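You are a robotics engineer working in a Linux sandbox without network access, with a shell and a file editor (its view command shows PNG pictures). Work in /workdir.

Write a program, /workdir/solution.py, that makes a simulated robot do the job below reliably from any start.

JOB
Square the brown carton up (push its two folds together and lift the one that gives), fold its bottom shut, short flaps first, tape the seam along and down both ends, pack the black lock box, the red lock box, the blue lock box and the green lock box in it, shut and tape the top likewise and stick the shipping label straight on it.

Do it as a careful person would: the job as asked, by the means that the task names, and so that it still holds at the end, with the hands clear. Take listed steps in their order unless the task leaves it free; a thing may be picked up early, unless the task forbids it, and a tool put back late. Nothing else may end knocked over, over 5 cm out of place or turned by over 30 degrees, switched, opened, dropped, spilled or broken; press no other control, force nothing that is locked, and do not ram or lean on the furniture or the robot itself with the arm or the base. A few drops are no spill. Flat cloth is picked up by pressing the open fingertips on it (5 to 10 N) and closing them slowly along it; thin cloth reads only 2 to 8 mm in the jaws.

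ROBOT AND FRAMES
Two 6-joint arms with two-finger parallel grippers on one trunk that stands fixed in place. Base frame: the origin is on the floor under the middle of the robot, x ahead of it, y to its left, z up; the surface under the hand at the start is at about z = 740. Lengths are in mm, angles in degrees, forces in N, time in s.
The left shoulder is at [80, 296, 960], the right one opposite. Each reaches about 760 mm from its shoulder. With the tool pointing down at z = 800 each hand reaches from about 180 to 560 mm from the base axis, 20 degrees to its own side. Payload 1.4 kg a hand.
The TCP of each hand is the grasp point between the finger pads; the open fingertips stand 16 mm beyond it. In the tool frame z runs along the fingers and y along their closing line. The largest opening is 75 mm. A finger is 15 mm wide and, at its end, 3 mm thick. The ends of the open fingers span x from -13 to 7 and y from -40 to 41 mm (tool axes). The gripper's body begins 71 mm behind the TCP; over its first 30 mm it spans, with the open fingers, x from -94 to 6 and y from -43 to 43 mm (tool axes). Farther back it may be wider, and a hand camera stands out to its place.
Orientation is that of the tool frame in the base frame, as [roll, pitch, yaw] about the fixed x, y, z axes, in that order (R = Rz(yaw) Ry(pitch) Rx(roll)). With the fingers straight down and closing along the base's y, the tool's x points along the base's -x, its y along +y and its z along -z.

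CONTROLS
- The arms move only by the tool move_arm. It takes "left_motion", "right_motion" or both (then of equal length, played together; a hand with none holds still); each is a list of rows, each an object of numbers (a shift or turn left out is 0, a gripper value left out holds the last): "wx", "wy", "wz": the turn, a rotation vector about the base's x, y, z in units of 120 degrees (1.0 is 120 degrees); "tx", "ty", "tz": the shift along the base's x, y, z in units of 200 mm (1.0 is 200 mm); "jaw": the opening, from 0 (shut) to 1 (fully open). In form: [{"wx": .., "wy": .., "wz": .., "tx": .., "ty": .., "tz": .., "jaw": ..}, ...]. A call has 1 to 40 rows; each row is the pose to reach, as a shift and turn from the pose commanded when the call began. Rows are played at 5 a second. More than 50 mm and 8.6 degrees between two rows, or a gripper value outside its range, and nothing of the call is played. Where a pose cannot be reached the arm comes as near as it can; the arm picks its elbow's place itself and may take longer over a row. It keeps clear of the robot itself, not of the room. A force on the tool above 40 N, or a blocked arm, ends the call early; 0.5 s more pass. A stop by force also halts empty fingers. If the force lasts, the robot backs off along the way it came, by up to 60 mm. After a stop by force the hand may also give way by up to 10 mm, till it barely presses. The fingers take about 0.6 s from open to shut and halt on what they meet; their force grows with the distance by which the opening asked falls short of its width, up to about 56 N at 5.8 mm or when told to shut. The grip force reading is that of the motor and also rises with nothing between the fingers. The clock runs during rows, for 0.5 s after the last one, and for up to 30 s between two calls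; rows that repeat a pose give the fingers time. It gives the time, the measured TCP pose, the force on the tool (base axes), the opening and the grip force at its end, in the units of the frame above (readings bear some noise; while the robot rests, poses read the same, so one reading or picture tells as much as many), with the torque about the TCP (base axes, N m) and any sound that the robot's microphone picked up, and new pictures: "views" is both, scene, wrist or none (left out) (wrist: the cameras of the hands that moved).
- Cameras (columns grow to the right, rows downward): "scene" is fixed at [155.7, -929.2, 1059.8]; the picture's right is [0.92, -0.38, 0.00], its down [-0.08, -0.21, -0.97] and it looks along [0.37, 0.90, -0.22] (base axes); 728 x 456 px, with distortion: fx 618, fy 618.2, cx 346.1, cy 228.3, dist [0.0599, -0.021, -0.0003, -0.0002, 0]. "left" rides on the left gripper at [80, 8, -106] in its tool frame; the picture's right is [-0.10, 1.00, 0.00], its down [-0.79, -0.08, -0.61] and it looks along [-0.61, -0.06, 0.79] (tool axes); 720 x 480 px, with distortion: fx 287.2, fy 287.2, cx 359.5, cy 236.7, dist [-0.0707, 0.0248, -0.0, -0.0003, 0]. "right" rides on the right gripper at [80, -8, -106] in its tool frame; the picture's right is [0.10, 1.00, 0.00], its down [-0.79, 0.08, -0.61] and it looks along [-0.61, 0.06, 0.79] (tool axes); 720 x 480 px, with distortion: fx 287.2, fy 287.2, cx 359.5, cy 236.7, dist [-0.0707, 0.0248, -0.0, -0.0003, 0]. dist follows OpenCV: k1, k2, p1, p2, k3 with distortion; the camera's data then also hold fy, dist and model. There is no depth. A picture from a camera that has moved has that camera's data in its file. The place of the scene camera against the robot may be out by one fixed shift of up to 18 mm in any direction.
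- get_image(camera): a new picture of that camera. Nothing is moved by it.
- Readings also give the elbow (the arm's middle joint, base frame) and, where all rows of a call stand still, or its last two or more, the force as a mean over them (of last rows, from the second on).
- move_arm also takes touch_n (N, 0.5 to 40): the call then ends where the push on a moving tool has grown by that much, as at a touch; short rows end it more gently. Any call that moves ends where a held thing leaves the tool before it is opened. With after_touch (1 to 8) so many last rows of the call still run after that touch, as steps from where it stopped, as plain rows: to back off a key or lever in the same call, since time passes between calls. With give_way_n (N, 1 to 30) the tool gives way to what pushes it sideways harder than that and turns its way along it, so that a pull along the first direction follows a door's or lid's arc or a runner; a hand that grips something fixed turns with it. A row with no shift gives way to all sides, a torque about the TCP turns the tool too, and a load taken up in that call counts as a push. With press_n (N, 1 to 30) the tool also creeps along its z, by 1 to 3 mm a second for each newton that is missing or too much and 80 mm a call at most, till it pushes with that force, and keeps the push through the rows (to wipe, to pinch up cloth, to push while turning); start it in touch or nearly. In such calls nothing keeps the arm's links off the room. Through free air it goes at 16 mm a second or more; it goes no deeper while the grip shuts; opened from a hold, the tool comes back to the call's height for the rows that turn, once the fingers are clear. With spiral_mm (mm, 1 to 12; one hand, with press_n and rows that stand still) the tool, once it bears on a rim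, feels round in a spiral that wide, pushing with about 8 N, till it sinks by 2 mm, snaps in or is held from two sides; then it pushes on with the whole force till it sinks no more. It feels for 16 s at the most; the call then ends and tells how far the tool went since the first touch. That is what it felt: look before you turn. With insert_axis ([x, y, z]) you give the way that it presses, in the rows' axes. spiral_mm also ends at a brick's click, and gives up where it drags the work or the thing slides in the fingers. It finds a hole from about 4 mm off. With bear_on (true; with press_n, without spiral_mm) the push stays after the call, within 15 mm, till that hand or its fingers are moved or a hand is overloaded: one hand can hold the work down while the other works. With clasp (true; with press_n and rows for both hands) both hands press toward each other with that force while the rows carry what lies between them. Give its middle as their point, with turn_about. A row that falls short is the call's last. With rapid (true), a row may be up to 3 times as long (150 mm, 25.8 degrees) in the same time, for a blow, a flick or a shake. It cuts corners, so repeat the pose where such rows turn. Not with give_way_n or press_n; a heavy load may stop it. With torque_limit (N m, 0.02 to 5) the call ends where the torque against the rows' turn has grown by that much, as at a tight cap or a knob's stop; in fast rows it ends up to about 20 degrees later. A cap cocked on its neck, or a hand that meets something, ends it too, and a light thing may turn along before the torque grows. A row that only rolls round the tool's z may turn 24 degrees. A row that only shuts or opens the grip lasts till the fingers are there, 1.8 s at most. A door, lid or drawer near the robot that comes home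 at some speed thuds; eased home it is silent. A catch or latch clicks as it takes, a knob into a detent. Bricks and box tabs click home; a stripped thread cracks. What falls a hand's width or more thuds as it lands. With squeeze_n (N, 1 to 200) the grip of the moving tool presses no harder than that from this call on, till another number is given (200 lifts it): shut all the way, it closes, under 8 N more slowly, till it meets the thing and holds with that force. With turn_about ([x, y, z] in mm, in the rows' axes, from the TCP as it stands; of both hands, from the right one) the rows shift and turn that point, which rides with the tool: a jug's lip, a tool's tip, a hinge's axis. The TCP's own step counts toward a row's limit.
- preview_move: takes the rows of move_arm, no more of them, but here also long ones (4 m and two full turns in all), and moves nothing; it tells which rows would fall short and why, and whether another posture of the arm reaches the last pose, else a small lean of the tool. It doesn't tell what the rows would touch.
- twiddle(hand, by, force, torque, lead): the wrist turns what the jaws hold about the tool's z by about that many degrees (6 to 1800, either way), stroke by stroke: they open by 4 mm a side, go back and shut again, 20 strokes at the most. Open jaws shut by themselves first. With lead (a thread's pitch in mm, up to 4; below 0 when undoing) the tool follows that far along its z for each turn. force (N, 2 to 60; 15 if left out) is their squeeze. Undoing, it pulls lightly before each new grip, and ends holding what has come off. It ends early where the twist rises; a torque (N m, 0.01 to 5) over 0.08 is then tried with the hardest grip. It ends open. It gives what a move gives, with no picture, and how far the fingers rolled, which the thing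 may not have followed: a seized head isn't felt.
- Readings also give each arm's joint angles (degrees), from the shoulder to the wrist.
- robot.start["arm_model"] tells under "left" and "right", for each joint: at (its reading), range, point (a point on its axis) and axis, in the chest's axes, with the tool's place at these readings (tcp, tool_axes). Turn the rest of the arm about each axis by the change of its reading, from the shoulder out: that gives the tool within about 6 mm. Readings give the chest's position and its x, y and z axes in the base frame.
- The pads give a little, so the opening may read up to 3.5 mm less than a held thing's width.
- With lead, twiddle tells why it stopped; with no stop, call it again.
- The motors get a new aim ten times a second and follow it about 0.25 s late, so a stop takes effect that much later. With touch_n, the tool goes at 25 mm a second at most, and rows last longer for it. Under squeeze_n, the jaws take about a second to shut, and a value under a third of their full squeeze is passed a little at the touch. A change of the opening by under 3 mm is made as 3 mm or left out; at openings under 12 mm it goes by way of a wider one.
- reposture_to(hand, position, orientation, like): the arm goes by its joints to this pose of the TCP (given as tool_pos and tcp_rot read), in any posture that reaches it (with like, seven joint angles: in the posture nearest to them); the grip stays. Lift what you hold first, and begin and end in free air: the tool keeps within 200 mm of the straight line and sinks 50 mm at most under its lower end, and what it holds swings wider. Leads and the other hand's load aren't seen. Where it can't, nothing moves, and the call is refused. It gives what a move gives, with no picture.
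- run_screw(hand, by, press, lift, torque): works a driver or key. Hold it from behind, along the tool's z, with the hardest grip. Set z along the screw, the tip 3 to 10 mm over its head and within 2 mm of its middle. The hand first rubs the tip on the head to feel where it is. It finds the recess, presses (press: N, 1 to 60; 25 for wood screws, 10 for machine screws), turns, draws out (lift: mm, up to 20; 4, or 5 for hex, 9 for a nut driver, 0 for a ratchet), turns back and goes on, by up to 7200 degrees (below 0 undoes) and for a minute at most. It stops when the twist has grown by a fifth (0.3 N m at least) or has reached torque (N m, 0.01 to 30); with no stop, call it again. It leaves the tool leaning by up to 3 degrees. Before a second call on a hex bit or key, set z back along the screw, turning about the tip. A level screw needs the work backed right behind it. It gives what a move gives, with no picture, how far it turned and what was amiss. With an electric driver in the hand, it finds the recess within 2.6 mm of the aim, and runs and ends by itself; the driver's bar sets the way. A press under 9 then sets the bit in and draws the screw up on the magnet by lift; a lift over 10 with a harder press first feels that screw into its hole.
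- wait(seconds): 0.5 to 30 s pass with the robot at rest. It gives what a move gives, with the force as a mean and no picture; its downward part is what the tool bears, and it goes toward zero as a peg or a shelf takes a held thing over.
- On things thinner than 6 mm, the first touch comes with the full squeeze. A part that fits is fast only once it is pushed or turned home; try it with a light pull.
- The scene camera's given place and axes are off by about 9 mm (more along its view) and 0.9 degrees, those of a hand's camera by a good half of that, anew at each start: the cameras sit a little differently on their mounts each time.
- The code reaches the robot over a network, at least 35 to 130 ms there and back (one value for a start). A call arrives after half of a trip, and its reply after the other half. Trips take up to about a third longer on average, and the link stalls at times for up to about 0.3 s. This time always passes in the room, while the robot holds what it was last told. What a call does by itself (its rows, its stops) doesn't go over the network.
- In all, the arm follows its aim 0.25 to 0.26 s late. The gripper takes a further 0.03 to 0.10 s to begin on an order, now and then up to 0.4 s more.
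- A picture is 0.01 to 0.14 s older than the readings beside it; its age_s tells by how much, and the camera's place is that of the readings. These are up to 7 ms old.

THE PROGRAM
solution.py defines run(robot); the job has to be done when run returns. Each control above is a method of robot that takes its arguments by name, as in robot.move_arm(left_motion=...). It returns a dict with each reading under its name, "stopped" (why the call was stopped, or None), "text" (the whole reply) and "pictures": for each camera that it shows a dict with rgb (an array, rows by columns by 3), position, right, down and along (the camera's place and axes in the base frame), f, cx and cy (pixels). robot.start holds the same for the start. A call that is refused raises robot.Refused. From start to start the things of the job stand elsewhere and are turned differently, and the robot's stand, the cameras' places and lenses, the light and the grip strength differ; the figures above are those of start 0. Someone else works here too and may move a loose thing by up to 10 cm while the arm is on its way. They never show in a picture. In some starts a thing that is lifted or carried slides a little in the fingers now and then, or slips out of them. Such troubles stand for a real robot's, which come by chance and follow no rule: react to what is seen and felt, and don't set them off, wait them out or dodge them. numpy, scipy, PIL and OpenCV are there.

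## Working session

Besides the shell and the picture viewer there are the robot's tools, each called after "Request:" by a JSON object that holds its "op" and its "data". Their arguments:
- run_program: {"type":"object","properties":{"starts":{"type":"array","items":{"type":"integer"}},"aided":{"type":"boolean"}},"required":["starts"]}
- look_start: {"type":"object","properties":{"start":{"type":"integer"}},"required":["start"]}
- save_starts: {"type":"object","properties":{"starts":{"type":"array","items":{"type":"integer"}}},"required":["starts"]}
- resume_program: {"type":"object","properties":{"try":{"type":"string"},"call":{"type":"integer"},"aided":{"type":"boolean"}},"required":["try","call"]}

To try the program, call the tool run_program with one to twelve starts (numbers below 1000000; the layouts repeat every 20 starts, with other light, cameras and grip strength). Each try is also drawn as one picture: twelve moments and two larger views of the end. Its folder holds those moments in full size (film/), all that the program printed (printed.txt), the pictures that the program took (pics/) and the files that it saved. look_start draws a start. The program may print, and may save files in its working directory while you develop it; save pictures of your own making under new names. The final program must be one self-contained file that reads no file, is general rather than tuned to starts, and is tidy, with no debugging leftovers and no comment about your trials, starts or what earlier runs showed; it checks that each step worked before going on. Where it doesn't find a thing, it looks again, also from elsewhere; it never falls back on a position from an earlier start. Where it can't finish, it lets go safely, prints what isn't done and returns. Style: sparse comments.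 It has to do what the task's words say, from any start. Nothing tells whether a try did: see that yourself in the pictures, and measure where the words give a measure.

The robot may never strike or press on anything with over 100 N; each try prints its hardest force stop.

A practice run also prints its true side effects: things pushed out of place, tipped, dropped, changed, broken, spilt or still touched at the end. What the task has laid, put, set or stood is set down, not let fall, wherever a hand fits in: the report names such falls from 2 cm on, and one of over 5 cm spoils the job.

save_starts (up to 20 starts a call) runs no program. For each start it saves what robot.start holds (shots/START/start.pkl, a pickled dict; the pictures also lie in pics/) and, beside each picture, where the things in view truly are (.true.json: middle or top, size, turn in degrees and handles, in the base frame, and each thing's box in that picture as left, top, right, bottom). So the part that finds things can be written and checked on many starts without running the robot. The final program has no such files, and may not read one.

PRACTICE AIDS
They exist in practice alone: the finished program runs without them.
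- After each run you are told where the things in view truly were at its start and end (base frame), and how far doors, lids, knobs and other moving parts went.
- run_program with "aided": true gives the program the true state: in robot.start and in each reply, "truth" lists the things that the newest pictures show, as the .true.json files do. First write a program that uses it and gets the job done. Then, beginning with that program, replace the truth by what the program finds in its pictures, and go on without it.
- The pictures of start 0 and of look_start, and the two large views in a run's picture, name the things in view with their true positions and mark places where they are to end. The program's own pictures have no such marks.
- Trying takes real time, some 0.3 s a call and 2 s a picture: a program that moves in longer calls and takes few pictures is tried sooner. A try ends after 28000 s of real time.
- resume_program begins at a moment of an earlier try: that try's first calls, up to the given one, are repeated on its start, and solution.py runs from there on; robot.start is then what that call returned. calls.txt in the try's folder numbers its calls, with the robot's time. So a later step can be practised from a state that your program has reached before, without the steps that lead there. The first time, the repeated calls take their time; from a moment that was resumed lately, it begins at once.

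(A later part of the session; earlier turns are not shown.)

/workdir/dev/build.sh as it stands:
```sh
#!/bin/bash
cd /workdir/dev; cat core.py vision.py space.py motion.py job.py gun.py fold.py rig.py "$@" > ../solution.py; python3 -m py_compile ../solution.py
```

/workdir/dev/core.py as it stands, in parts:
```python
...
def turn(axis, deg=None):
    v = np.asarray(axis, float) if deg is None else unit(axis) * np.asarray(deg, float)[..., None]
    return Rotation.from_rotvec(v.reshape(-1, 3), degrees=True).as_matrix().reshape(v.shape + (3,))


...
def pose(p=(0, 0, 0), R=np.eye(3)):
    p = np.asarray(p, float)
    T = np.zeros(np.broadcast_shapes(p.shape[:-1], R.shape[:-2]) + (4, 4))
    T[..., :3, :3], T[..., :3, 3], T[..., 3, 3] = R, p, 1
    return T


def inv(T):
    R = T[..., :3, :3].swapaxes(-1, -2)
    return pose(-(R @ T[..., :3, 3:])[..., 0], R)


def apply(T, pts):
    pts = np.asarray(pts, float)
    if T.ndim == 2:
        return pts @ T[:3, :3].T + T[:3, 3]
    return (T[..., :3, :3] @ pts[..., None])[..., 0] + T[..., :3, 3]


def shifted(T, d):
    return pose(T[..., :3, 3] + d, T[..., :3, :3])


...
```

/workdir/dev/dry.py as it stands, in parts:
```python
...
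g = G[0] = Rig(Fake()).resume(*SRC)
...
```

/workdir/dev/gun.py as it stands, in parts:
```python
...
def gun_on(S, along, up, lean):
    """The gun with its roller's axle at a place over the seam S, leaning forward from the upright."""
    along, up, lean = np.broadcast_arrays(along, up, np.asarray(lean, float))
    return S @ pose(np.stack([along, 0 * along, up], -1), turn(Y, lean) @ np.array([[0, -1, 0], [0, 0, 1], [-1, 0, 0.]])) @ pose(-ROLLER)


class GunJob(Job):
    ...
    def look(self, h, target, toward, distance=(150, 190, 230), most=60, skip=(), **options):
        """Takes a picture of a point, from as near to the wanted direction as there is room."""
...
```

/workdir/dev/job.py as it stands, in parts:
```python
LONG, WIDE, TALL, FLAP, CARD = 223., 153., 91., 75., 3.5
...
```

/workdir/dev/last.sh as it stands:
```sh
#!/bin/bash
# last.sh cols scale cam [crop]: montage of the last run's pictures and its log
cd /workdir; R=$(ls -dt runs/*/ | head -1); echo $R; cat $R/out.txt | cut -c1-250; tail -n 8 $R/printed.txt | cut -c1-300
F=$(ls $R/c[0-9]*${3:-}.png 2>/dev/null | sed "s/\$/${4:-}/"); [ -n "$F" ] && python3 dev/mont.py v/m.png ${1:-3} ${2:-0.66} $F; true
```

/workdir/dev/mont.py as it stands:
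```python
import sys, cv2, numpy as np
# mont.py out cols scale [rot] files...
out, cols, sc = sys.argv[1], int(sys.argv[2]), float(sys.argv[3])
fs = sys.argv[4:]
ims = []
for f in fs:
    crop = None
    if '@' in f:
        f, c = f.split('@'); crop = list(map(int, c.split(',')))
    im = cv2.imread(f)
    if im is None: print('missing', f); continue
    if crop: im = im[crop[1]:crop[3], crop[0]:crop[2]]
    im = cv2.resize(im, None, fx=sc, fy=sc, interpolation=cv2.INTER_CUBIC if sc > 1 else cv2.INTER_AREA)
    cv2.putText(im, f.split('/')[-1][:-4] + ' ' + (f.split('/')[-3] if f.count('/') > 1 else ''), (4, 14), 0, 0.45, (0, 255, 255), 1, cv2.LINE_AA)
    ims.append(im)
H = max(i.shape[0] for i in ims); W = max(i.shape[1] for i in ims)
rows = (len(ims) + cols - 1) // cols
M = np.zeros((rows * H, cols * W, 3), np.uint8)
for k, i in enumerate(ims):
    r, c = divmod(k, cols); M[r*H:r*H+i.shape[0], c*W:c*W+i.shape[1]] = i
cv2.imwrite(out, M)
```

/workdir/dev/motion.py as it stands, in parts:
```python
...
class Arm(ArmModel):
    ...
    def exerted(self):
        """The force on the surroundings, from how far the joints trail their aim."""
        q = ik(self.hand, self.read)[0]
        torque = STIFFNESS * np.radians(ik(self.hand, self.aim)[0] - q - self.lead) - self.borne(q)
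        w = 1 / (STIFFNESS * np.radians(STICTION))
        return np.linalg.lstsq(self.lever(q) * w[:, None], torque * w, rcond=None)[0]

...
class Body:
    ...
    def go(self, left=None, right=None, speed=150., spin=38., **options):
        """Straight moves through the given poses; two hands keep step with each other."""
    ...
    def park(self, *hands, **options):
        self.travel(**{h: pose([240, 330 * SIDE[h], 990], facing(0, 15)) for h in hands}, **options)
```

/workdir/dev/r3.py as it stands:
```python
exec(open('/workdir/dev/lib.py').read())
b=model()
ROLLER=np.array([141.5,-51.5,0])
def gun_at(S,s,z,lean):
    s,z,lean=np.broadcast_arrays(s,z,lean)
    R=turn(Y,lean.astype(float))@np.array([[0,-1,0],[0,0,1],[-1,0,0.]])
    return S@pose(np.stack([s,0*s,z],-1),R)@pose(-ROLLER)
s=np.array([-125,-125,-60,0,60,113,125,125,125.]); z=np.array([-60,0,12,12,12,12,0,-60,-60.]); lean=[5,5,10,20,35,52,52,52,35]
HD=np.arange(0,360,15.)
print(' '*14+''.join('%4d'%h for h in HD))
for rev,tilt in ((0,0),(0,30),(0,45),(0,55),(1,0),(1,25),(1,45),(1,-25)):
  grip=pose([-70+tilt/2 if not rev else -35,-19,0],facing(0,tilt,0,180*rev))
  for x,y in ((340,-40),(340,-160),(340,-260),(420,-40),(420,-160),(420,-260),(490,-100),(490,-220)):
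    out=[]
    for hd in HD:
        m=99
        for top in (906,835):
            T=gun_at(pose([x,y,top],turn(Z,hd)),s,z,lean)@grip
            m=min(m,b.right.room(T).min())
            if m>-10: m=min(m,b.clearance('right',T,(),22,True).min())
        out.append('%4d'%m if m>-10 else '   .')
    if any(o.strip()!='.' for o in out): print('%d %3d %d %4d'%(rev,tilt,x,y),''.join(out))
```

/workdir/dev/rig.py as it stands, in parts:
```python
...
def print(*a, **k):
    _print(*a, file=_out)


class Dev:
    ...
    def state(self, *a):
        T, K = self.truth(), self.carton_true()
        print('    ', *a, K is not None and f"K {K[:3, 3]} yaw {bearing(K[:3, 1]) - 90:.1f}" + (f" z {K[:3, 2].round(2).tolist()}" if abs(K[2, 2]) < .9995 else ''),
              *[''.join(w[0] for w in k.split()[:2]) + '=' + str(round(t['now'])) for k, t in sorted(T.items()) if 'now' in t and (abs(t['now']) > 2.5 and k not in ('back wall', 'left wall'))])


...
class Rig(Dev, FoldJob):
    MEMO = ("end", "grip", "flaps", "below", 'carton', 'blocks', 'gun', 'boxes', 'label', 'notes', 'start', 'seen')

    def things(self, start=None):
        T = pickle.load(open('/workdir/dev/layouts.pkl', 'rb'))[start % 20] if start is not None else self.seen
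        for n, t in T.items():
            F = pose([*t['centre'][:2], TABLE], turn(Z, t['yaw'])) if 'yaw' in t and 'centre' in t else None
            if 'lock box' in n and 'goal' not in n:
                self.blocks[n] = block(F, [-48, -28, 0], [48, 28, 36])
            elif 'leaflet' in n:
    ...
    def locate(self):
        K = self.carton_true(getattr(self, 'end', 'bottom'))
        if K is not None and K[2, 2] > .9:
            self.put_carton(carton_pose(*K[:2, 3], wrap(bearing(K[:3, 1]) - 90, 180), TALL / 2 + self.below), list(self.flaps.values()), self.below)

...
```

View /workdir/v/m.png

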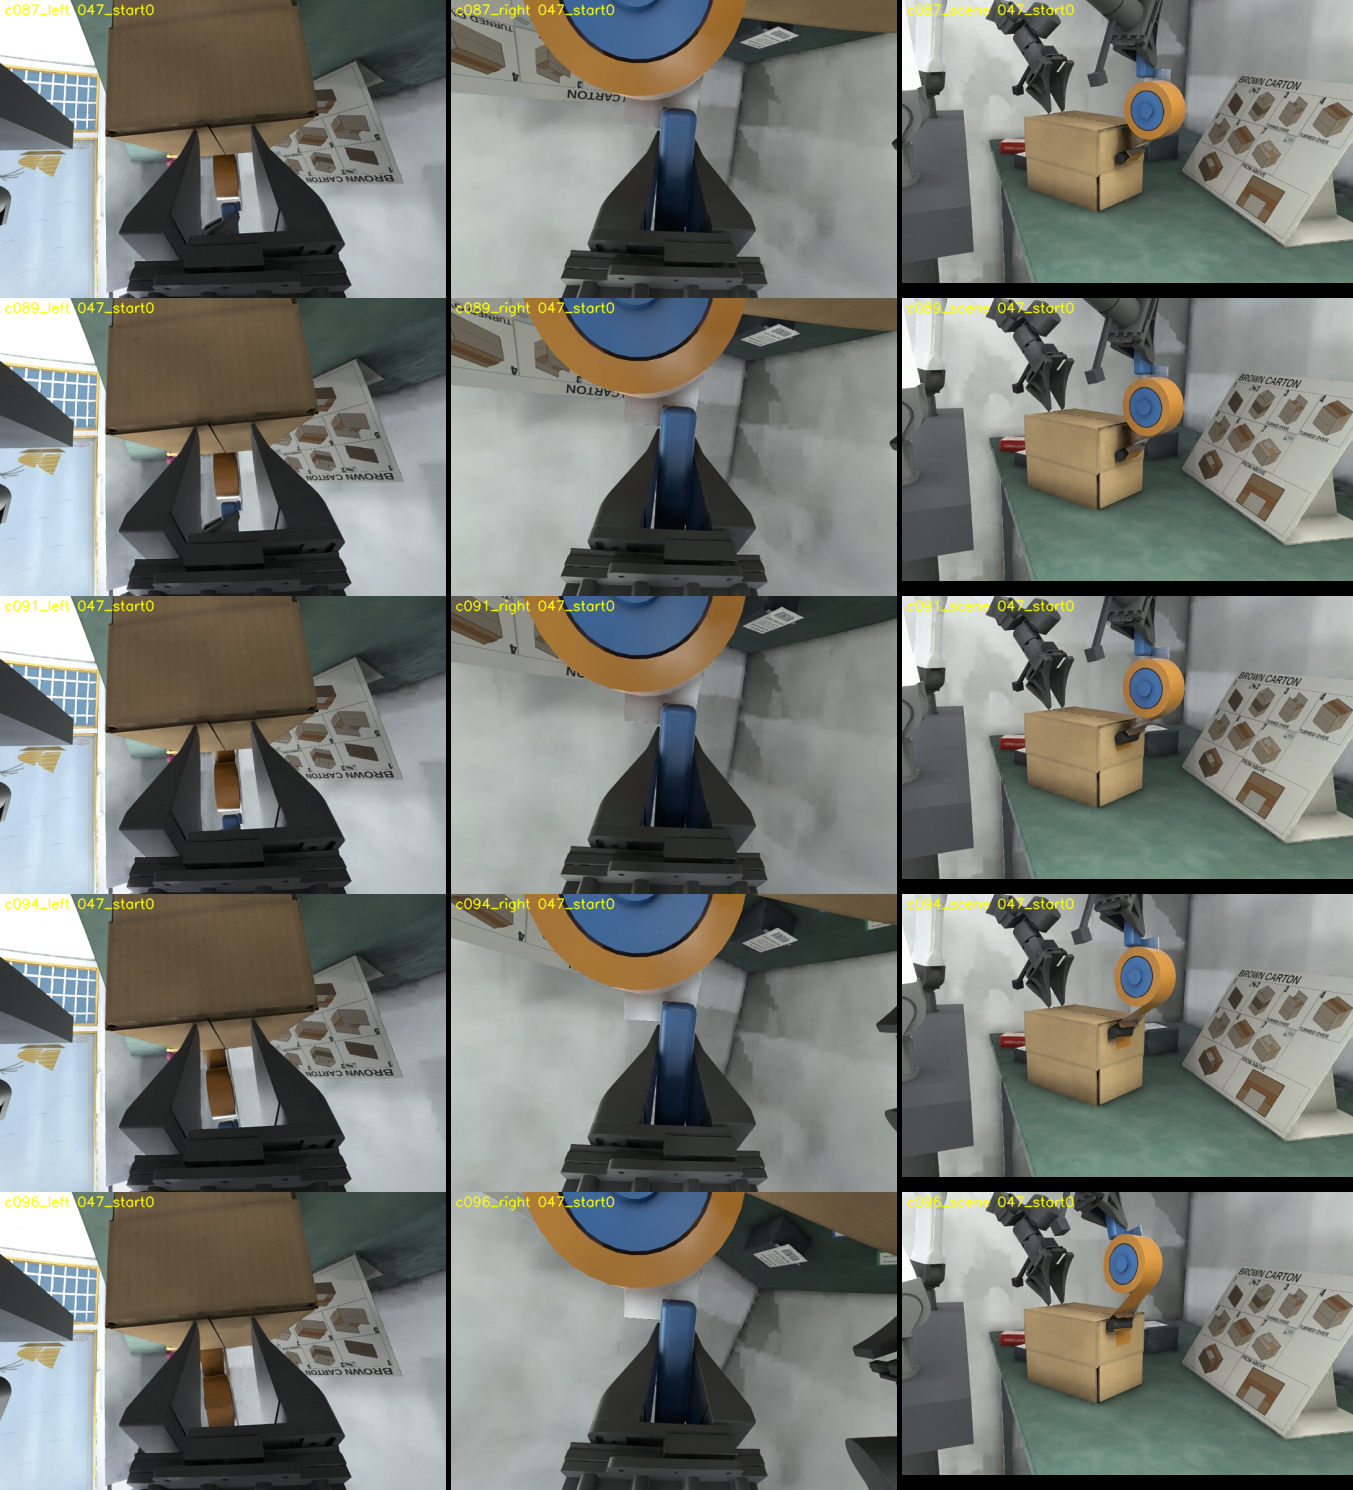

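```bash
cd /workdir && time python3 dev/r3.py
```

```text
                 0  15  30  45  60  75  90 105 120 135 150 165 180 195 210 225 240 255 270 285 300 315 330 345
1   0 420  -40    .   .   .   .   .   .  10  -2   .   .   .   .   .   .   .   .   .   .   .   .   .   .   .   .
1   0 420 -160    .   .   .   .   .  -4   4  -5   .   .   .   .   .   .   .   .   .   .   .   .   .   .   .   .
1   0 420 -260    .   .   .   .   .  -4  10  -8   .   .   .   .   .   .   .   .   .   .   .   .   .   .   .   .
1   0 490 -100    .   .   .   .   .   .  13  16   3   .   .   .   .   .   .   .   .   .   .   .   .   .   .   .
1   0 490 -220    .   .   .   .  10  11  13   8  -5   .   .   .   .   .   .   .   .   .   .   .   .   .   .   .
1  25 340 -260    .   .   .   .   .   .  13   .   .   .   .   .   .   .   .   .   .   .   .   .   .   .   .   .
1  25 420  -40    .   .   .   .   .   .   .   .  20   1   .   .   .   .   .   .   .   .   .   .   .   .   .   .
1  25 420 -160    .   .   .   .   .   .   .  18  19   0   .   .   .   .   .   .   .   .   .   .   .   .   .   .
1  25 420 -260    .   .   .   .   .  -9  16  22  17   1   .   .   .   .   .   .   .   .   .   .   .   .   .   .
1  25 490 -100    .   .   .   .   .   .   .  21  30  25  17   .   .   .   .   .   .   .   .   .   .   .   .   .
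1  25 490 -220    .   .   .   .   .   .  19  27  36  17   .   .   .   .   .   .   .   .   .   .   .   .   .   .
1  45 340 -160    .   .   .   .   .   .   .   .  -4   .   .   .   .   .   .   .   .   .   .   .   .   .   .   .
1  45 340 -260    .   .   .   .   .   .   .  -6   0   .   .   .   .   .   .   .   .   .   .   .   .   .   .   .
1  45 420  -40    .   .   .   .   .   .   .   .   .   1  -9   .   .   .   .   .   .   .   .   .   .   .   .   .
1  45 420 -160    .   .   .   .   .   .   .   .  11   1  -9   .   .   .   .   .   .   .   .   .   .   .   .   .
1  45 420 -260    .   .   .   .   .   .   .  15  11   1   .   .   .   .   .   .   .   .   .   .   .   .   .   .
1  45 490 -100    .   .   .   .   .   .   .   .   7   0   .   .   .   .   .   .   .   .   .   .   .   .   .   .
1  45 490 -220    .   .   .   .   .   .   .  14  28   .   .   .   .   .   .   .   .   .   .   .   .   .   .   .
real	0m1.175s
user	0m1.275s
sys	0m0.056s
```

```bash
cd /workdir && cat >> dev/gun.py <<'E'

    def roll(self, s, z, lean, force, normal=None, speed=35, **options):
        """One step of the gun's roller along the seam. Contact corrects the surface's place, the readings correct the drift."""
        S = self.seam
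        self.go(right=gun_on(S @ pose(self.bias + self.trim), s, z, lean) @ self.grip, speed=speed, spin=15, hold=1,
                push={'right': S[:3, :3] @ force}, **options)
        err = apply(inv(S), self.right.tip) - [s, 0, z] - self.bias
        if normal is not None:
            self.bias = self.bias + normal * (err @ normal)
            err -= normal * (err @ normal)
        self.trim = np.clip(self.trim - .6 * err, -20, 20)
        self.state(self.count, s, z, lean, 'F', self.right.exerted() @ S[:3, :3], 'err', err, 'bias', self.bias, 'trim', self.trim)
E
sed -i 's/MEMO = ("end",/MEMO = ("seam", "bias", "trim", "end",/' dev/rig.py
cat > dev/e26.py <<'E'


SRC = ('047_start0', None)


def main(g):
    g.quiet = True
    g.locate()
    g.seam = g.carton @ pose((TALL / 2 + 2) * Z, turn(Z, 90))
    g.bias, g.trim = np.array([-6., 0, 0]), np.array([0., 0, 3])
    g.roll(-125, 18, 2, [2, 0, 2])
    g.roll(-104, 19, 5, [1.5, 0, 1], views='scene')
    g.roll(-100, 12, 5, [1.5, 0, -3], Z)
    for s in (-85, -60, -35, -10, 15):
        g.roll(s, 12, np.interp(s, [-100, 15], [5, 15]), [2, 0, -5], Z, views='scene' if s in (-85, 15) else None)
    g.go(left=shifted(g.left.goal, 25 * Z), push={'left': 0 * Z}, speed=40)
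    g.state('left off')
    g.park('left', skip='carton', views='both')
    for s in (40, 65, 90, 108):
        g.roll(s, 12, np.interp(s, [15, 108], [15, 52]), [2, 0, -6], Z, views='scene' if s in (108,) else None)
    g.roll(118, 11, 53, [2, 0, -2])
    g.roll(127, 3, 54, [1, 0, -1.5], views='scene')
    g.roll(126, -15, 54, [0, 0, -2])
    g.roll(125, -35, 54, [-1, 0, -2], views='scene')
    g.roll(125, -55, 54, [-1, 0, -2], views='scene')
    g.look('left', apply(g.seam, [113, 0, -30]), g.seam[:3, :3] @ [.7, -1, .5], (150, 190, 230))
E
dev/build.sh e26.py && time python3 dev/dry.py 92
```

```text
resumed 92 225.1
     111 125 -55 54 F [-1.   0.1 -2.2] err [ 0.7 -0.3 -0.3] bias [-6.   0.  40.1] trim [ 1.2 -0.3 -1.4] K [ 408.9 -118.   861.4] yaw 29.3 bb=90 fb=90 lb=90 rb=90
#112 t=264.1 (1) | l [378.4  71.5 901.4] err [0. 0. 0.] F [-0. -0. -0.] w 40.0 | r [350.6 -13.5 892.8] err [ 0.3 -0.8  1.2] F [ 0.4 -0.9 -2.2] w 21.8 heard: rip
real	0m1.328s
user	0m1.395s
sys	0m0.111s
```

Request:
{"op": "resume_program", "data": {"try": "047_start0", "call": 92, "aided": true}}

```text
start 0: the program ran to its end; ended at 259 s after 19 calls; force stops 0; side effects: ct gun is still touched; picture: runs/048_start0/film.png
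truly, at the start (base frame, mm): brown carton middle [415.0, -91.0, 742.0], turned -110.0 degrees; black lock box middle [336.0, 121.0, 758.0], turned -149.0 degrees; brown carton inside top [378.0, -78.0, 818.0], turned -110.0 degrees; red lock box middle [314.0, 288.0, 758.0], turned 158.0 degrees; blue lock box middle [522.0, 112.0, 758.0], turned 165.0 degrees; green lock box middle [478.0, 234.0, 758.0], turned -9.0 degrees; shipping label middle [679.0, 115.0, 815.0], turned -83.0 degrees; brown carton front bottom flap middle [336.0, -63.0, 742.0], turned to 0.0 degrees (shut 90.0, open 0.0); brown carton left bottom flap middle [352.0, -31.0, 748.0], turned to 0.0 degrees (shut 90.0, open 0.0); brown carton back bottom flap middle [286.0, -204.0, 751.0], turned to 0.0 degrees (shut 90.0, open 0.0); brown carton left wall middle [427.0, -58.0, 748.0], turned to 2.0 degrees (shut 90.0, open 0.0); brown carton back wall middle [365.0, -232.0, 751.0], turned to 178.0 degrees (shut 90.0, open 0.0); brown carton right bottom flap middle [278.0, -239.0, 744.0], turned to -0.0 degrees (shut 90.0, open 0.0); brown carton right wall middle [353.0, -266.0, 744.0], turned to 2.0 degrees (shut 90.0, open 0.0); brown carton left top flap middle [502.0, -85.0, 748.0], turned to 0.0 degrees (shut 90.0, open 0.0); brown carton front top flap middle [494.0, -120.0, 742.0], turned to 0.0 degrees (shut 90.0, open 0.0)
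truly, at the end (base frame, mm): brown carton middle [343.0, -154.0, 861.0], turned -61.0 degrees; black lock box middle [336.0, 121.0, 758.0], turned -149.0 degrees; brown carton inside top [410.0, -117.0, 901.0], turned -61.0 degrees; red lock box middle [314.0, 288.0, 758.0], turned 158.0 degrees; blue lock box middle [522.0, 112.0, 758.0], turned 165.0 degrees; green lock box middle [478.0, 234.0, 758.0], turned -9.0 degrees; shipping label middle [679.0, 115.0, 815.0], turned -83.0 degrees; blue tape gun middle [311.0, 44.0, 1013.0], turned -67.0 degrees; brown carton left wall middle [356.0, -20.0, 861.0], turned to 89.3 degrees (shut 90.0, open 0.0); brown carton left bottom flap middle [374.0, -53.0, 903.0], turned to 90.0 degrees (shut 90.0, open 0.0); brown carton left top flap middle [356.0, -20.0, 782.0], turned to 0.0 degrees (shut 90.0, open 0.0); brown carton front bottom flap middle [377.0, -136.0, 907.0], turned to 90.3 degrees (shut 90.0, open 0.0); brown carton back bottom flap middle [445.0, -99.0, 907.0], turned to 90.2 degrees (shut 90.0, open 0.0); brown carton back wall middle [478.0, -80.0, 861.0], turned to 90.7 degrees (shut 90.0, open 0.0); brown carton right bottom flap middle [447.0, -181.0, 903.0], turned to 90.0 degrees (shut 90.0, open 0.0); brown carton back top flap middle [478.0, -80.0, 778.0], turned to 0.4 degrees (shut 90.0, open 0.0)
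truly, parts that move: brown carton front bottom flap turns from 90 (shut) to 0 (open) degrees: 0 at the start, 0 to 90.3 on the way, 90.3 at the end; brown carton left bottom flap turns from 90 (shut) to 0 (open) degrees: 0 at the start, 0 to 90 on the way, 90 at the end; brown carton back bottom flap turns from 90 (shut) to 0 (open) degrees: 0 at the start, 0 to 90.2 on the way, 90.2 at the end; brown carton left wall turns from 90 (shut) to 0 (open) degrees: 2 at the start, 2 to 89.3 on the way, 89.3 at the end; brown carton back wall turns from 90 (shut) to 0 (open) degrees: 178 at the start, 90.7 to 178 on the way, 90.7 at the end; brown carton right bottom flap turns from 90 (shut) to 0 (open) degrees: -0 at the start, -0 to 90 on the way, 90 at the end; brown carton right wall turns from 90 (shut) to 0 (open) degrees: 2 at the start, 2 to 89.3 on the way, 89.3 at the end; brown carton left top flap turns from 90 (shut) to 0 (open) degrees: 0 at the start, 0 to 0 on the way, 0 at the end
```

```bash
cd /workdir && dev/last.sh 3 0.62 | grep -v '^#.*heard: rip$' | sed 's/bb=90 fb=90 lb=90 rb=90//'; grep -o '^#[0-9]*\|heard.*' runs/048_start0/out.txt | tr '\n' ' '
```

```text
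runs/048_start0/
resumed 92 225.1
     93 -125 18 2 F [0.3 0.4 1.5] err [21.1 -1.2  8.8] bias [-6.  0.  0.] trim [-12.6   0.7  -2.3] K [ 409.  -118.2  861.3] yaw 29.3  rw=89
     94 -104 19 5 F [-0.3 -0.3 -0.3] err [10.4  1.2 -1.8] bias [-6.  0.  0.] trim [-18.9  -0.   -1.2] K [ 409.  -118.1  861.3] yaw 29.3  rw=89
     95 -100 12 5 F [-0.1  0.1 -4.4] err [ 2.9 -4.4  0. ] bias [-6.   0.   5.3] trim [-20.    2.6  -1.2] K [ 409.  -118.1  861.3] yaw 29.3  rw=89
     96 -85 12 6.304347826086957 F [ 0.5  0.5 -5.4] err [ 0.7 -0.5  0. ] bias [-6.   0.   5.7] trim [-20.    2.9  -1.2] K [ 409.  -118.1  861.3] yaw 29.3  rw=89
     97 -60 12 8.478260869565217 F [ 0.5  0.2 -5.6] err [1.  1.2 0. ] bias [-6.  0.  6.] trim [-20.    2.2  -1.2] K [ 409.  -118.1  861.3] yaw 29.3  rw=89
     98 -35 12 10.652173913043478 F [ 0.4 -0.  -5.6] err [1.4 0.2 0. ] bias [-6.   0.   6.3] trim [-20.    2.1  -1.2] K [ 409.  -118.1  861.3] yaw 29.3  rw=89
     99 -10 12 12.826086956521738 F [ 0.3  0.1 -5.4] err [ 2.4 -1.7  0. ] bias [-6.   0.   6.2] trim [-20.    3.1  -1.2] K [ 409.  -118.1  861.3] yaw 29.3  rw=89
     100 15 12 15.0 F [ 0.2  0.  -5.2] err [ 3.8 -0.2  0. ] bias [-6.   0.   6.4] trim [-20.    3.2  -1.2] K [ 409.  -118.1  861.3] yaw 29.3  rw=89
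     left off K [ 409.  -118.1  861.3] yaw 29.3  rw=89
#103 t=244.3 (58) | r [398.6 -79.6 927.8] err [-0.7 27.8  2.7] F [-0.6  0.2 -5.8] w 21.8 heard: rip, rip
     103 40 12 24.946236559139784 F [ 0.5  0.4 -5.8] err [ 4.5 -9.8  0. ] bias [-6.   0.   7.8] trim [-20.    9.   -1.2] K [ 410.2 -117.4  861.1] yaw 29.3  rw=89
     104 65 12 34.89247311827957 F [-0.1 -0.2 -6.9] err [ 8.9 -5.7  0. ] bias [-6.   0.   7.9] trim [-20.   12.5  -1.2] K [ 410.2 -117.4  861.1] yaw 29.3  rw=89
     105 90 12 44.83870967741935 F [ 0.8  1.1 -5.8] err [ 6.3 -3.6  0. ] bias [-6.   0.   7.2] trim [-20.   14.6  -1.2] K [ 410.1 -117.4  861.1] yaw 29.3 
     106 108 12 52.0 F [-0.3  0.1 -7.5] err [2.1 3.  0. ] bias [-6.   0.   6.5] trim [-20.   12.8  -1.2] K [ 410.1 -117.4  861.1] yaw 29.3 
     107 118 11 53 F [-0.5 -0.1 -3.8] err [-3.6  5.  -0.6] bias [-6.   0.   6.5] trim [-17.8   9.8  -0.8] K [ 410.1 -117.4  861.1] yaw 29.3 
     108 127 3 54 F [-0.4  0.6 -3.2] err [-10.8   4.9   6. ] bias [-6.   0.   6.5] trim [-11.4   6.9  -4.4] K [ 410.1 -117.4  861.1] yaw 29.3 
     109 126 -15 54 F [-0.9 -0.6 -5.4] err [-23.8  11.1  21.8] bias [-6.   0.   6.5] trim [  2.9   0.2 -17.4] K [ 410.1 -117.4  861.1] yaw 29.3 
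     110 125 -35 54 F [-1.1  0.7 -8.8] err [-40.1  20.1  36.4] bias [-6.   0.   6.5] trim [ 20.  -11.8 -20. ] K [ 410.1 -117.4  861.1] yaw 29.3 
     111 125 -55 54 F [-0.8 -0.8 -9.7] err [-37.9  18.6  51.4] bias [-6.   0.   6.5] trim [ 20. -20. -20.] K [ 410.7 -117.2  861.2] yaw 29.2 
FAILED no place for the left camera
#95 heard: rip #96 heard: rip #97 heard: rip #98 heard: rip #99 heard: rip #100 heard: rip #103 heard: rip, rip #104 heard: rip #105 heard: rip #106 heard: rip #109 heard: rip 
```

View /workdir/v/m.png

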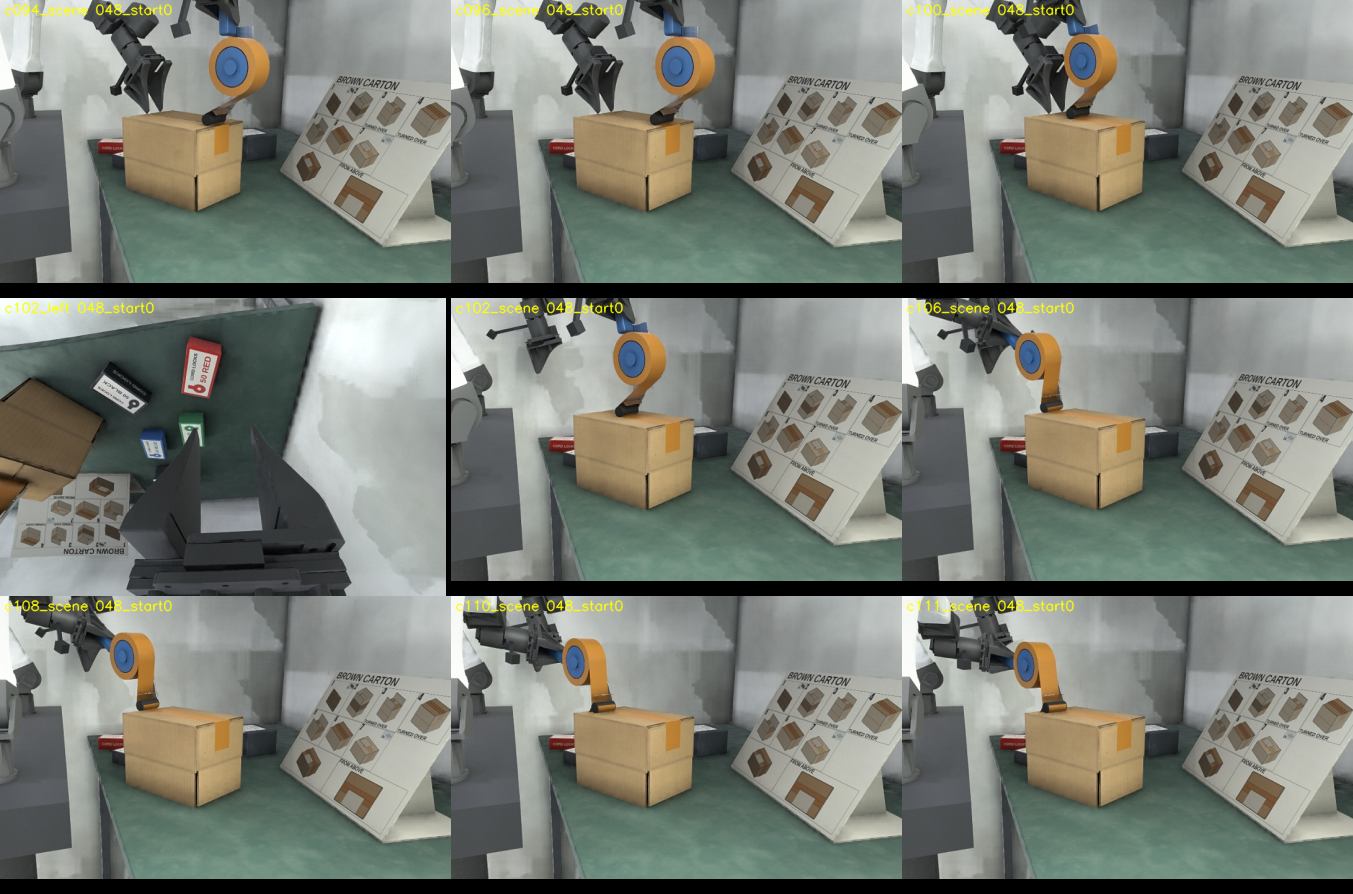

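```bash
cd /workdir && cat > dev/e26.py <<'E'


SRC = ('047_start0', None)


def main(g):
    g.quiet = True
    g.locate()
    g.seam = g.carton @ pose((TALL / 2 + 2) * Z, turn(Z, 90))
    g.bias, g.trim = np.array([-6., 0, 0]), np.array([0., 0, 3])
    g.roll(-122, 20, 2, [.5, 0, .5])
    g.roll(-106, 20, 5, [.4, 0, 0])
    g.roll(-104, 14, 5, [.4, 0, -3], Z)
    for s in (-85, -50, -15, 15):
        g.roll(s, 12, np.interp(s, [-100, 15], [5, 15]), [.4, 0, -4], Z)
    g.go(left=shifted(g.left.goal, 25 * Z), push={'left': 0 * Z}, speed=40)
    g.park('left', skip='carton')
    for s in (30, 50, 70, 90, 105):
        g.roll(s, 12, np.interp(s, [15, 105], [15, 52]), [.4, 0, -4], Z)
    g.roll(112, 14, 53, [.4, 0, 0])
    g.roll(131, 12, 54, [.4, 0, 0], views='scene')
    g.roll(131, -12, 54, [0, 0, -.4])
    g.roll(125, -14, 54, [-.8, 0, -.4], views='scene')
    g.roll(125, -35, 54, [-.8, 0, -.4])
    g.roll(125, -55, 54, [-.8, 0, -.4], views='scene')
    try:
        g.look('left', apply(g.seam, [113, 0, -30]), g.seam[:3, :3] @ [.8, -1, .4], (190, 230, 270, 310), 100)
    except Failed as e:
        print(e)
    for s, lean in ((125, 45), (126, 38), (129, 31), (132, 24)):
        g.roll(s, -55, lean, [-.8, 0, -.4], left=g.left.goal, views='both')
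    g.roll(160, -55, 30, [0, 0, 0], left=g.left.goal, views='both')
E
dev/build.sh e26.py && time python3 dev/dry.py 92
```

```text
resumed 92 225.1
#118 t=273.1 (1) | r [333.9  15.2 878.9] err [-0. -0.  0.] F [-0.  0.  0.] w 21.8 heard: rip
     118 160 -55 30 F [0. 0. 0.] err [-1.   0.3  0.1] bias [-6.   0.  25.8] trim [-0.4  0.1  0. ] K [ 408.9 -118.   861.4] yaw 29.3 bb=90 fb=90 lb=90 rb=90
real	0m1.617s
user	0m1.661s
sys	0m0.120s
```

Request:
{"op": "resume_program", "data": {"try": "047_start0", "call": 92, "aided": true}}

```text
start 0: the program ran to its end; ended at 275 s after 26 calls; force stops 0; side effects: ct gun is still touched; picture: runs/049_start0/film.png
truly, at the start (base frame, mm): brown carton middle [415.0, -91.0, 742.0], turned -110.0 degrees; black lock box middle [336.0, 121.0, 758.0], turned -149.0 degrees; brown carton inside top [378.0, -78.0, 818.0], turned -110.0 degrees; red lock box middle [314.0, 288.0, 758.0], turned 158.0 degrees; blue lock box middle [522.0, 112.0, 758.0], turned 165.0 degrees; green lock box middle [478.0, 234.0, 758.0], turned -9.0 degrees; shipping label middle [679.0, 115.0, 815.0], turned -83.0 degrees; brown carton front bottom flap middle [336.0, -63.0, 742.0], turned to 0.0 degrees (shut 90.0, open 0.0); brown carton left bottom flap middle [352.0, -31.0, 748.0], turned to 0.0 degrees (shut 90.0, open 0.0); brown carton back bottom flap middle [286.0, -204.0, 751.0], turned to 0.0 degrees (shut 90.0, open 0.0); brown carton left wall middle [427.0, -58.0, 748.0], turned to 2.0 degrees (shut 90.0, open 0.0); brown carton back wall middle [365.0, -232.0, 751.0], turned to 178.0 degrees (shut 90.0, open 0.0); brown carton right bottom flap middle [278.0, -239.0, 744.0], turned to -0.0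 degrees (shut 90.0, open 0.0); brown carton right wall middle [353.0, -266.0, 744.0], turned to 2.0 degrees (shut 90.0, open 0.0); brown carton left top flap middle [502.0, -85.0, 748.0], turned to 0.0 degrees (shut 90.0, open 0.0); brown carton front top flap middle [494.0, -120.0, 742.0], turned to 0.0 degrees (shut 90.0, open 0.0)
truly, at the end (base frame, mm): brown carton middle [350.0, -169.0, 861.0], turned -61.0 degrees; black lock box middle [336.0, 121.0, 758.0], turned -149.0 degrees; brown carton inside top [417.0, -132.0, 901.0], turned -61.0 degrees; red lock box middle [314.0, 288.0, 758.0], turned 158.0 degrees; blue lock box middle [522.0, 112.0, 758.0], turned 165.0 degrees; green lock box middle [478.0, 234.0, 758.0], turned -9.0 degrees; shipping label middle [679.0, 115.0, 815.0], turned -83.0 degrees; blue tape gun middle [323.0, 52.0, 1006.0], turned -60.0 degrees; brown carton left wall middle [363.0, -35.0, 861.0], turned to 89.3 degrees (shut 90.0, open 0.0); brown carton left bottom flap middle [381.0, -68.0, 903.0], turned to 90.0 degrees (shut 90.0, open 0.0); brown carton left top flap middle [363.0, -35.0, 782.0], turned to 0.0 degrees (shut 90.0, open 0.0); brown carton back wall middle [485.0, -95.0, 861.0], turned to 90.7 degrees (shut 90.0, open 0.0); brown carton back bottom flap middle [452.0, -114.0, 907.0], turned to 90.3 degrees (shut 90.0, open 0.0); brown carton front bottom flap middle [383.0, -151.0, 907.0], turned to 90.3 degrees (shut 90.0, open 0.0); brown carton back top flap middle [485.0, -95.0, 778.0], turned to -0.1 degrees (shut 90.0, open 0.0); brown carton front top flap middle [351.0, -169.0, 778.0], turned to 1.1 degrees (shut 90.0, open 0.0)
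truly, parts that move: brown carton front bottom flap turns from 90 (shut) to 0 (open) degrees: 0 at the start, 0 to 90.3 on the way, 90.3 at the end; brown carton left bottom flap turns from 90 (shut) to 0 (open) degrees: 0 at the start, 0 to 90 on the way, 90 at the end; brown carton back bottom flap turns from 90 (shut) to 0 (open) degrees: 0 at the start, 0 to 90.3 on the way, 90.3 at the end; brown carton left wall turns from 90 (shut) to 0 (open) degrees: 2 at the start, 2 to 89.3 on the way, 89.3 at the end; brown carton back wall turns from 90 (shut) to 0 (open) degrees: 178 at the start, 90.7 to 178 on the way, 90.7 at the end; brown carton right bottom flap turns from 90 (shut) to 0 (open) degrees: -0 at the start, -0 to 90 on the way, 90 at the end; brown carton right wall turns from 90 (shut) to 0 (open) degrees: 2 at the start, 2 to 89.3 on the way, 89.3 at the end; brown carton left top flap turns from 90 (shut) to 0 (open) degrees: 0 at the start, 0 to 0 on the way, 0 at the end
```

```bash
cd /workdir && cat > dev/o.sh <<'E'
#!/bin/bash
# compact log of the last run
cd /workdir; R=$(ls -dt runs/*/ | head -1); echo $R
sed -E 's/^(#[0-9]+) t=.* (heard: .*|stopped.*)$/\1 \2/; s/bb=90 fb=90 lb=90 rb=90//; s/([0-9]\.[0-9])[0-9]{4,}/\1/g; s/ +/ /g; s/\[ /[/g; s/ \]/]/g' $R/out.txt | cut -c1-${1:-200} | awk '/^#/{printf "%s; ", $0; next}1'; tail -n 6 $R/printed.txt | cut -c1-300
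E
chmod +x dev/o.sh; dev/o.sh; R=runs/049_start0; python3 dev/mont.py v/m.png 3 0.62 $(ls $R/c*_left.png $R/c*_scene.png | sort -t_ -k3)
```

```text
runs/049_start0/
resumed 92 225.1
 93 -122 20 2 F [-0. 0.1 0.1] err [7.3 -1.4 5.9] bias [-6. 0. 0.] trim [-4.4 0.9 -0.5] K [409. -118.2 861.3] yaw 29.2 
 94 -106 20 5 F [-0.2 -0.6 -0.8] err [3.8 2.4 -1.9] bias [-6. 0. 0.] trim [-6.6 -0.6 0.6] K [409. -118.2 861.3] yaw 29.2 
#95 heard: rip;  95 -104 14 5 F [-0.2 -0.5 -4.] err [1.1 -1.9 0.] bias [-6. 0. 3.1] trim [-7.3 0.5 0.6] K [409. -118.2 861.3] yaw 29.2 
 96 -85 12 6.3 F [0.4 0.2 -4.1] err [-7.9 -2.2 0.] bias [-6. 0. 5.9] trim [-2.6 1.9 0.6] K [408.9 -118.2 861.3] yaw 29.2 
#97 heard: rip;  97 -50 12 9.3 F [0.3 0.6 -3.2] err [0.3 -0.2 0.] bias [-6. 0. 5.9] trim [-2.8 2. 0.6] K [408.9 -118.2 861.3] yaw 29.2 
#98 heard: rip;  98 -15 12 12.3 F [0.1 0.1 -4.] err [1.5 1.6 0.] bias [-6. 0. 5.9] trim [-3.7 1. 0.6] K [408.9 -118.2 861.3] yaw 29.2 
#99 heard: rip;  99 15 12 15.0 F [0.2 -0.2 -4.5] err [-2. 1.3 0.] bias [-6. 0. 6.2] trim [-2.5 0.3 0.6] K [408.9 -118.2 861.3] yaw 29.2 
#102 heard: rip;  102 30 12 21.1 F [-0. 0. -3.7] err [4.1 -0.6 0.] bias [-6. 0. 6.2] trim [-4.9 0.7 0.6] K [410. -117.8 861.2] yaw 29.2 rw=89
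#103 heard: rip;  103 50 12 29.3 F [-0.2 -0.3 -4.2] err [0.9 -0.8 0.] bias [-6. 0. 5.8] trim [-5.5 1.2 0.6] K [410. -117.8 861.2] yaw 29.2 rw=89
#104 heard: rip;  104 70 12 37.6 F [-0.3 -0.4 -4.3] err [1.4 -1.1 0.] bias [-6. 0. 5.2] trim [-6.3 1.8 0.6] K [410. -117.8 861.2] yaw 29.2 rw=89
 105 90 12 45.8 F [-0.1 -0.1 -3.7] err [1.8 -2.1 0.] bias [-6. 0. 4.4] trim [-7.4 3.1 0.6] K [409.9 -117.8 861.3] yaw 29.2 
#106 heard: rip;  106 105 12 52.0 F [-0.3 -0.2 -4.2] err [-1.2 0.5 0.] bias [-6. 0. 4.1] trim [-6.7 2.8 0.6] K [409.9 -117.8 861.3] yaw 29.2 
 107 112 14 53 F [-0.4 -0.1 -0.6] err [-2.5 1. -0.5] bias [-6. 0. 4.1] trim [-5.2 2.2 0.9] K [409.9 -117.8 861.3] yaw 29.2 
 108 131 12 54 F [0. 0.1 0.] err [-1.6 0.8 0.7] bias [-6. 0. 4.1] trim [-4.3 1.7 0.5] K [409.9 -117.8 861.3] yaw 29.2 
 109 131 -12 54 F [-0.5 0.1 -0.5] err [0.3 -0.2 0.1] bias [-6. 0. 4.1] trim [-4.5 1.8 0.4] K [412.2 -122.1 861.3] yaw 29.2 
 110 125 -14 54 F [-0.5 -0.1 0.1] err [-5.6 3.2 -4.] bias [-6. 0. 4.1] trim [-1.2 -0.1 2.8] K [416.9 -131.2 861.3] yaw 29.2 
 111 125 -35 54 F [-0.9 -0.1 -0.7] err [-3.5 1.9 3.4] bias [-6. 0. 4.1] trim [1. -1.2 0.8] K [416.9 -131.8 861.3] yaw 29.2 
 112 125 -55 54 F [-0.8 -1.3 -0.1] err [-0.2 1.1 1.4] bias [-6. 0. 4.1] trim [1.1 -1.9 -0.] K [416.9 -131.8 861.3] yaw 29.2 
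 114 125 -55 45 F [-0.4 -0.5 -0.4] err [-6.1 2.3 -2.2] bias [-6. 0. 4.1] trim [4.7 -3.3 1.3] K [417.3 -132.2 861.3] yaw 29.0 bb=90 fb=90 lb=90
 115 126 -55 38 F [0.3 1. -0.1] err [-4.7 -1.5 -0.3] bias [-6. 0. 4.1] trim [7.5 -2.4 1.5] K [417.3 -132.2 861.3] yaw 29.0 bb=90 fb=90 lb=90
 116 129 -55 31 F [-0.2 -0.3 -0.6] err [-3.8 3.4 -0.9] bias [-6. 0. 4.1] trim [9.8 -4.4 2.] K [417.3 -132.2 861.3] yaw 29.0 bb=90 fb=90 lb=90
 117 132 -55 24 F [-0.2 -0.5 -0.5] err [-2.8 3.2 -1.8] bias [-6. 0. 4.1] trim [11.5 -6.4 3.1] K [417.3 -132.2 861.3] yaw 29.0 bb=90 fb=90 lb=90
 118 160 -55 30 F [0.1 0.6 -0.] err [11.5 -8.1 5.3] bias [-6. 0. 4.1] trim [4.6 -1.5 -0.1] K [417.3 -132.2 861.3] yaw 29.0 bb=90 fb=90 lb=90
```

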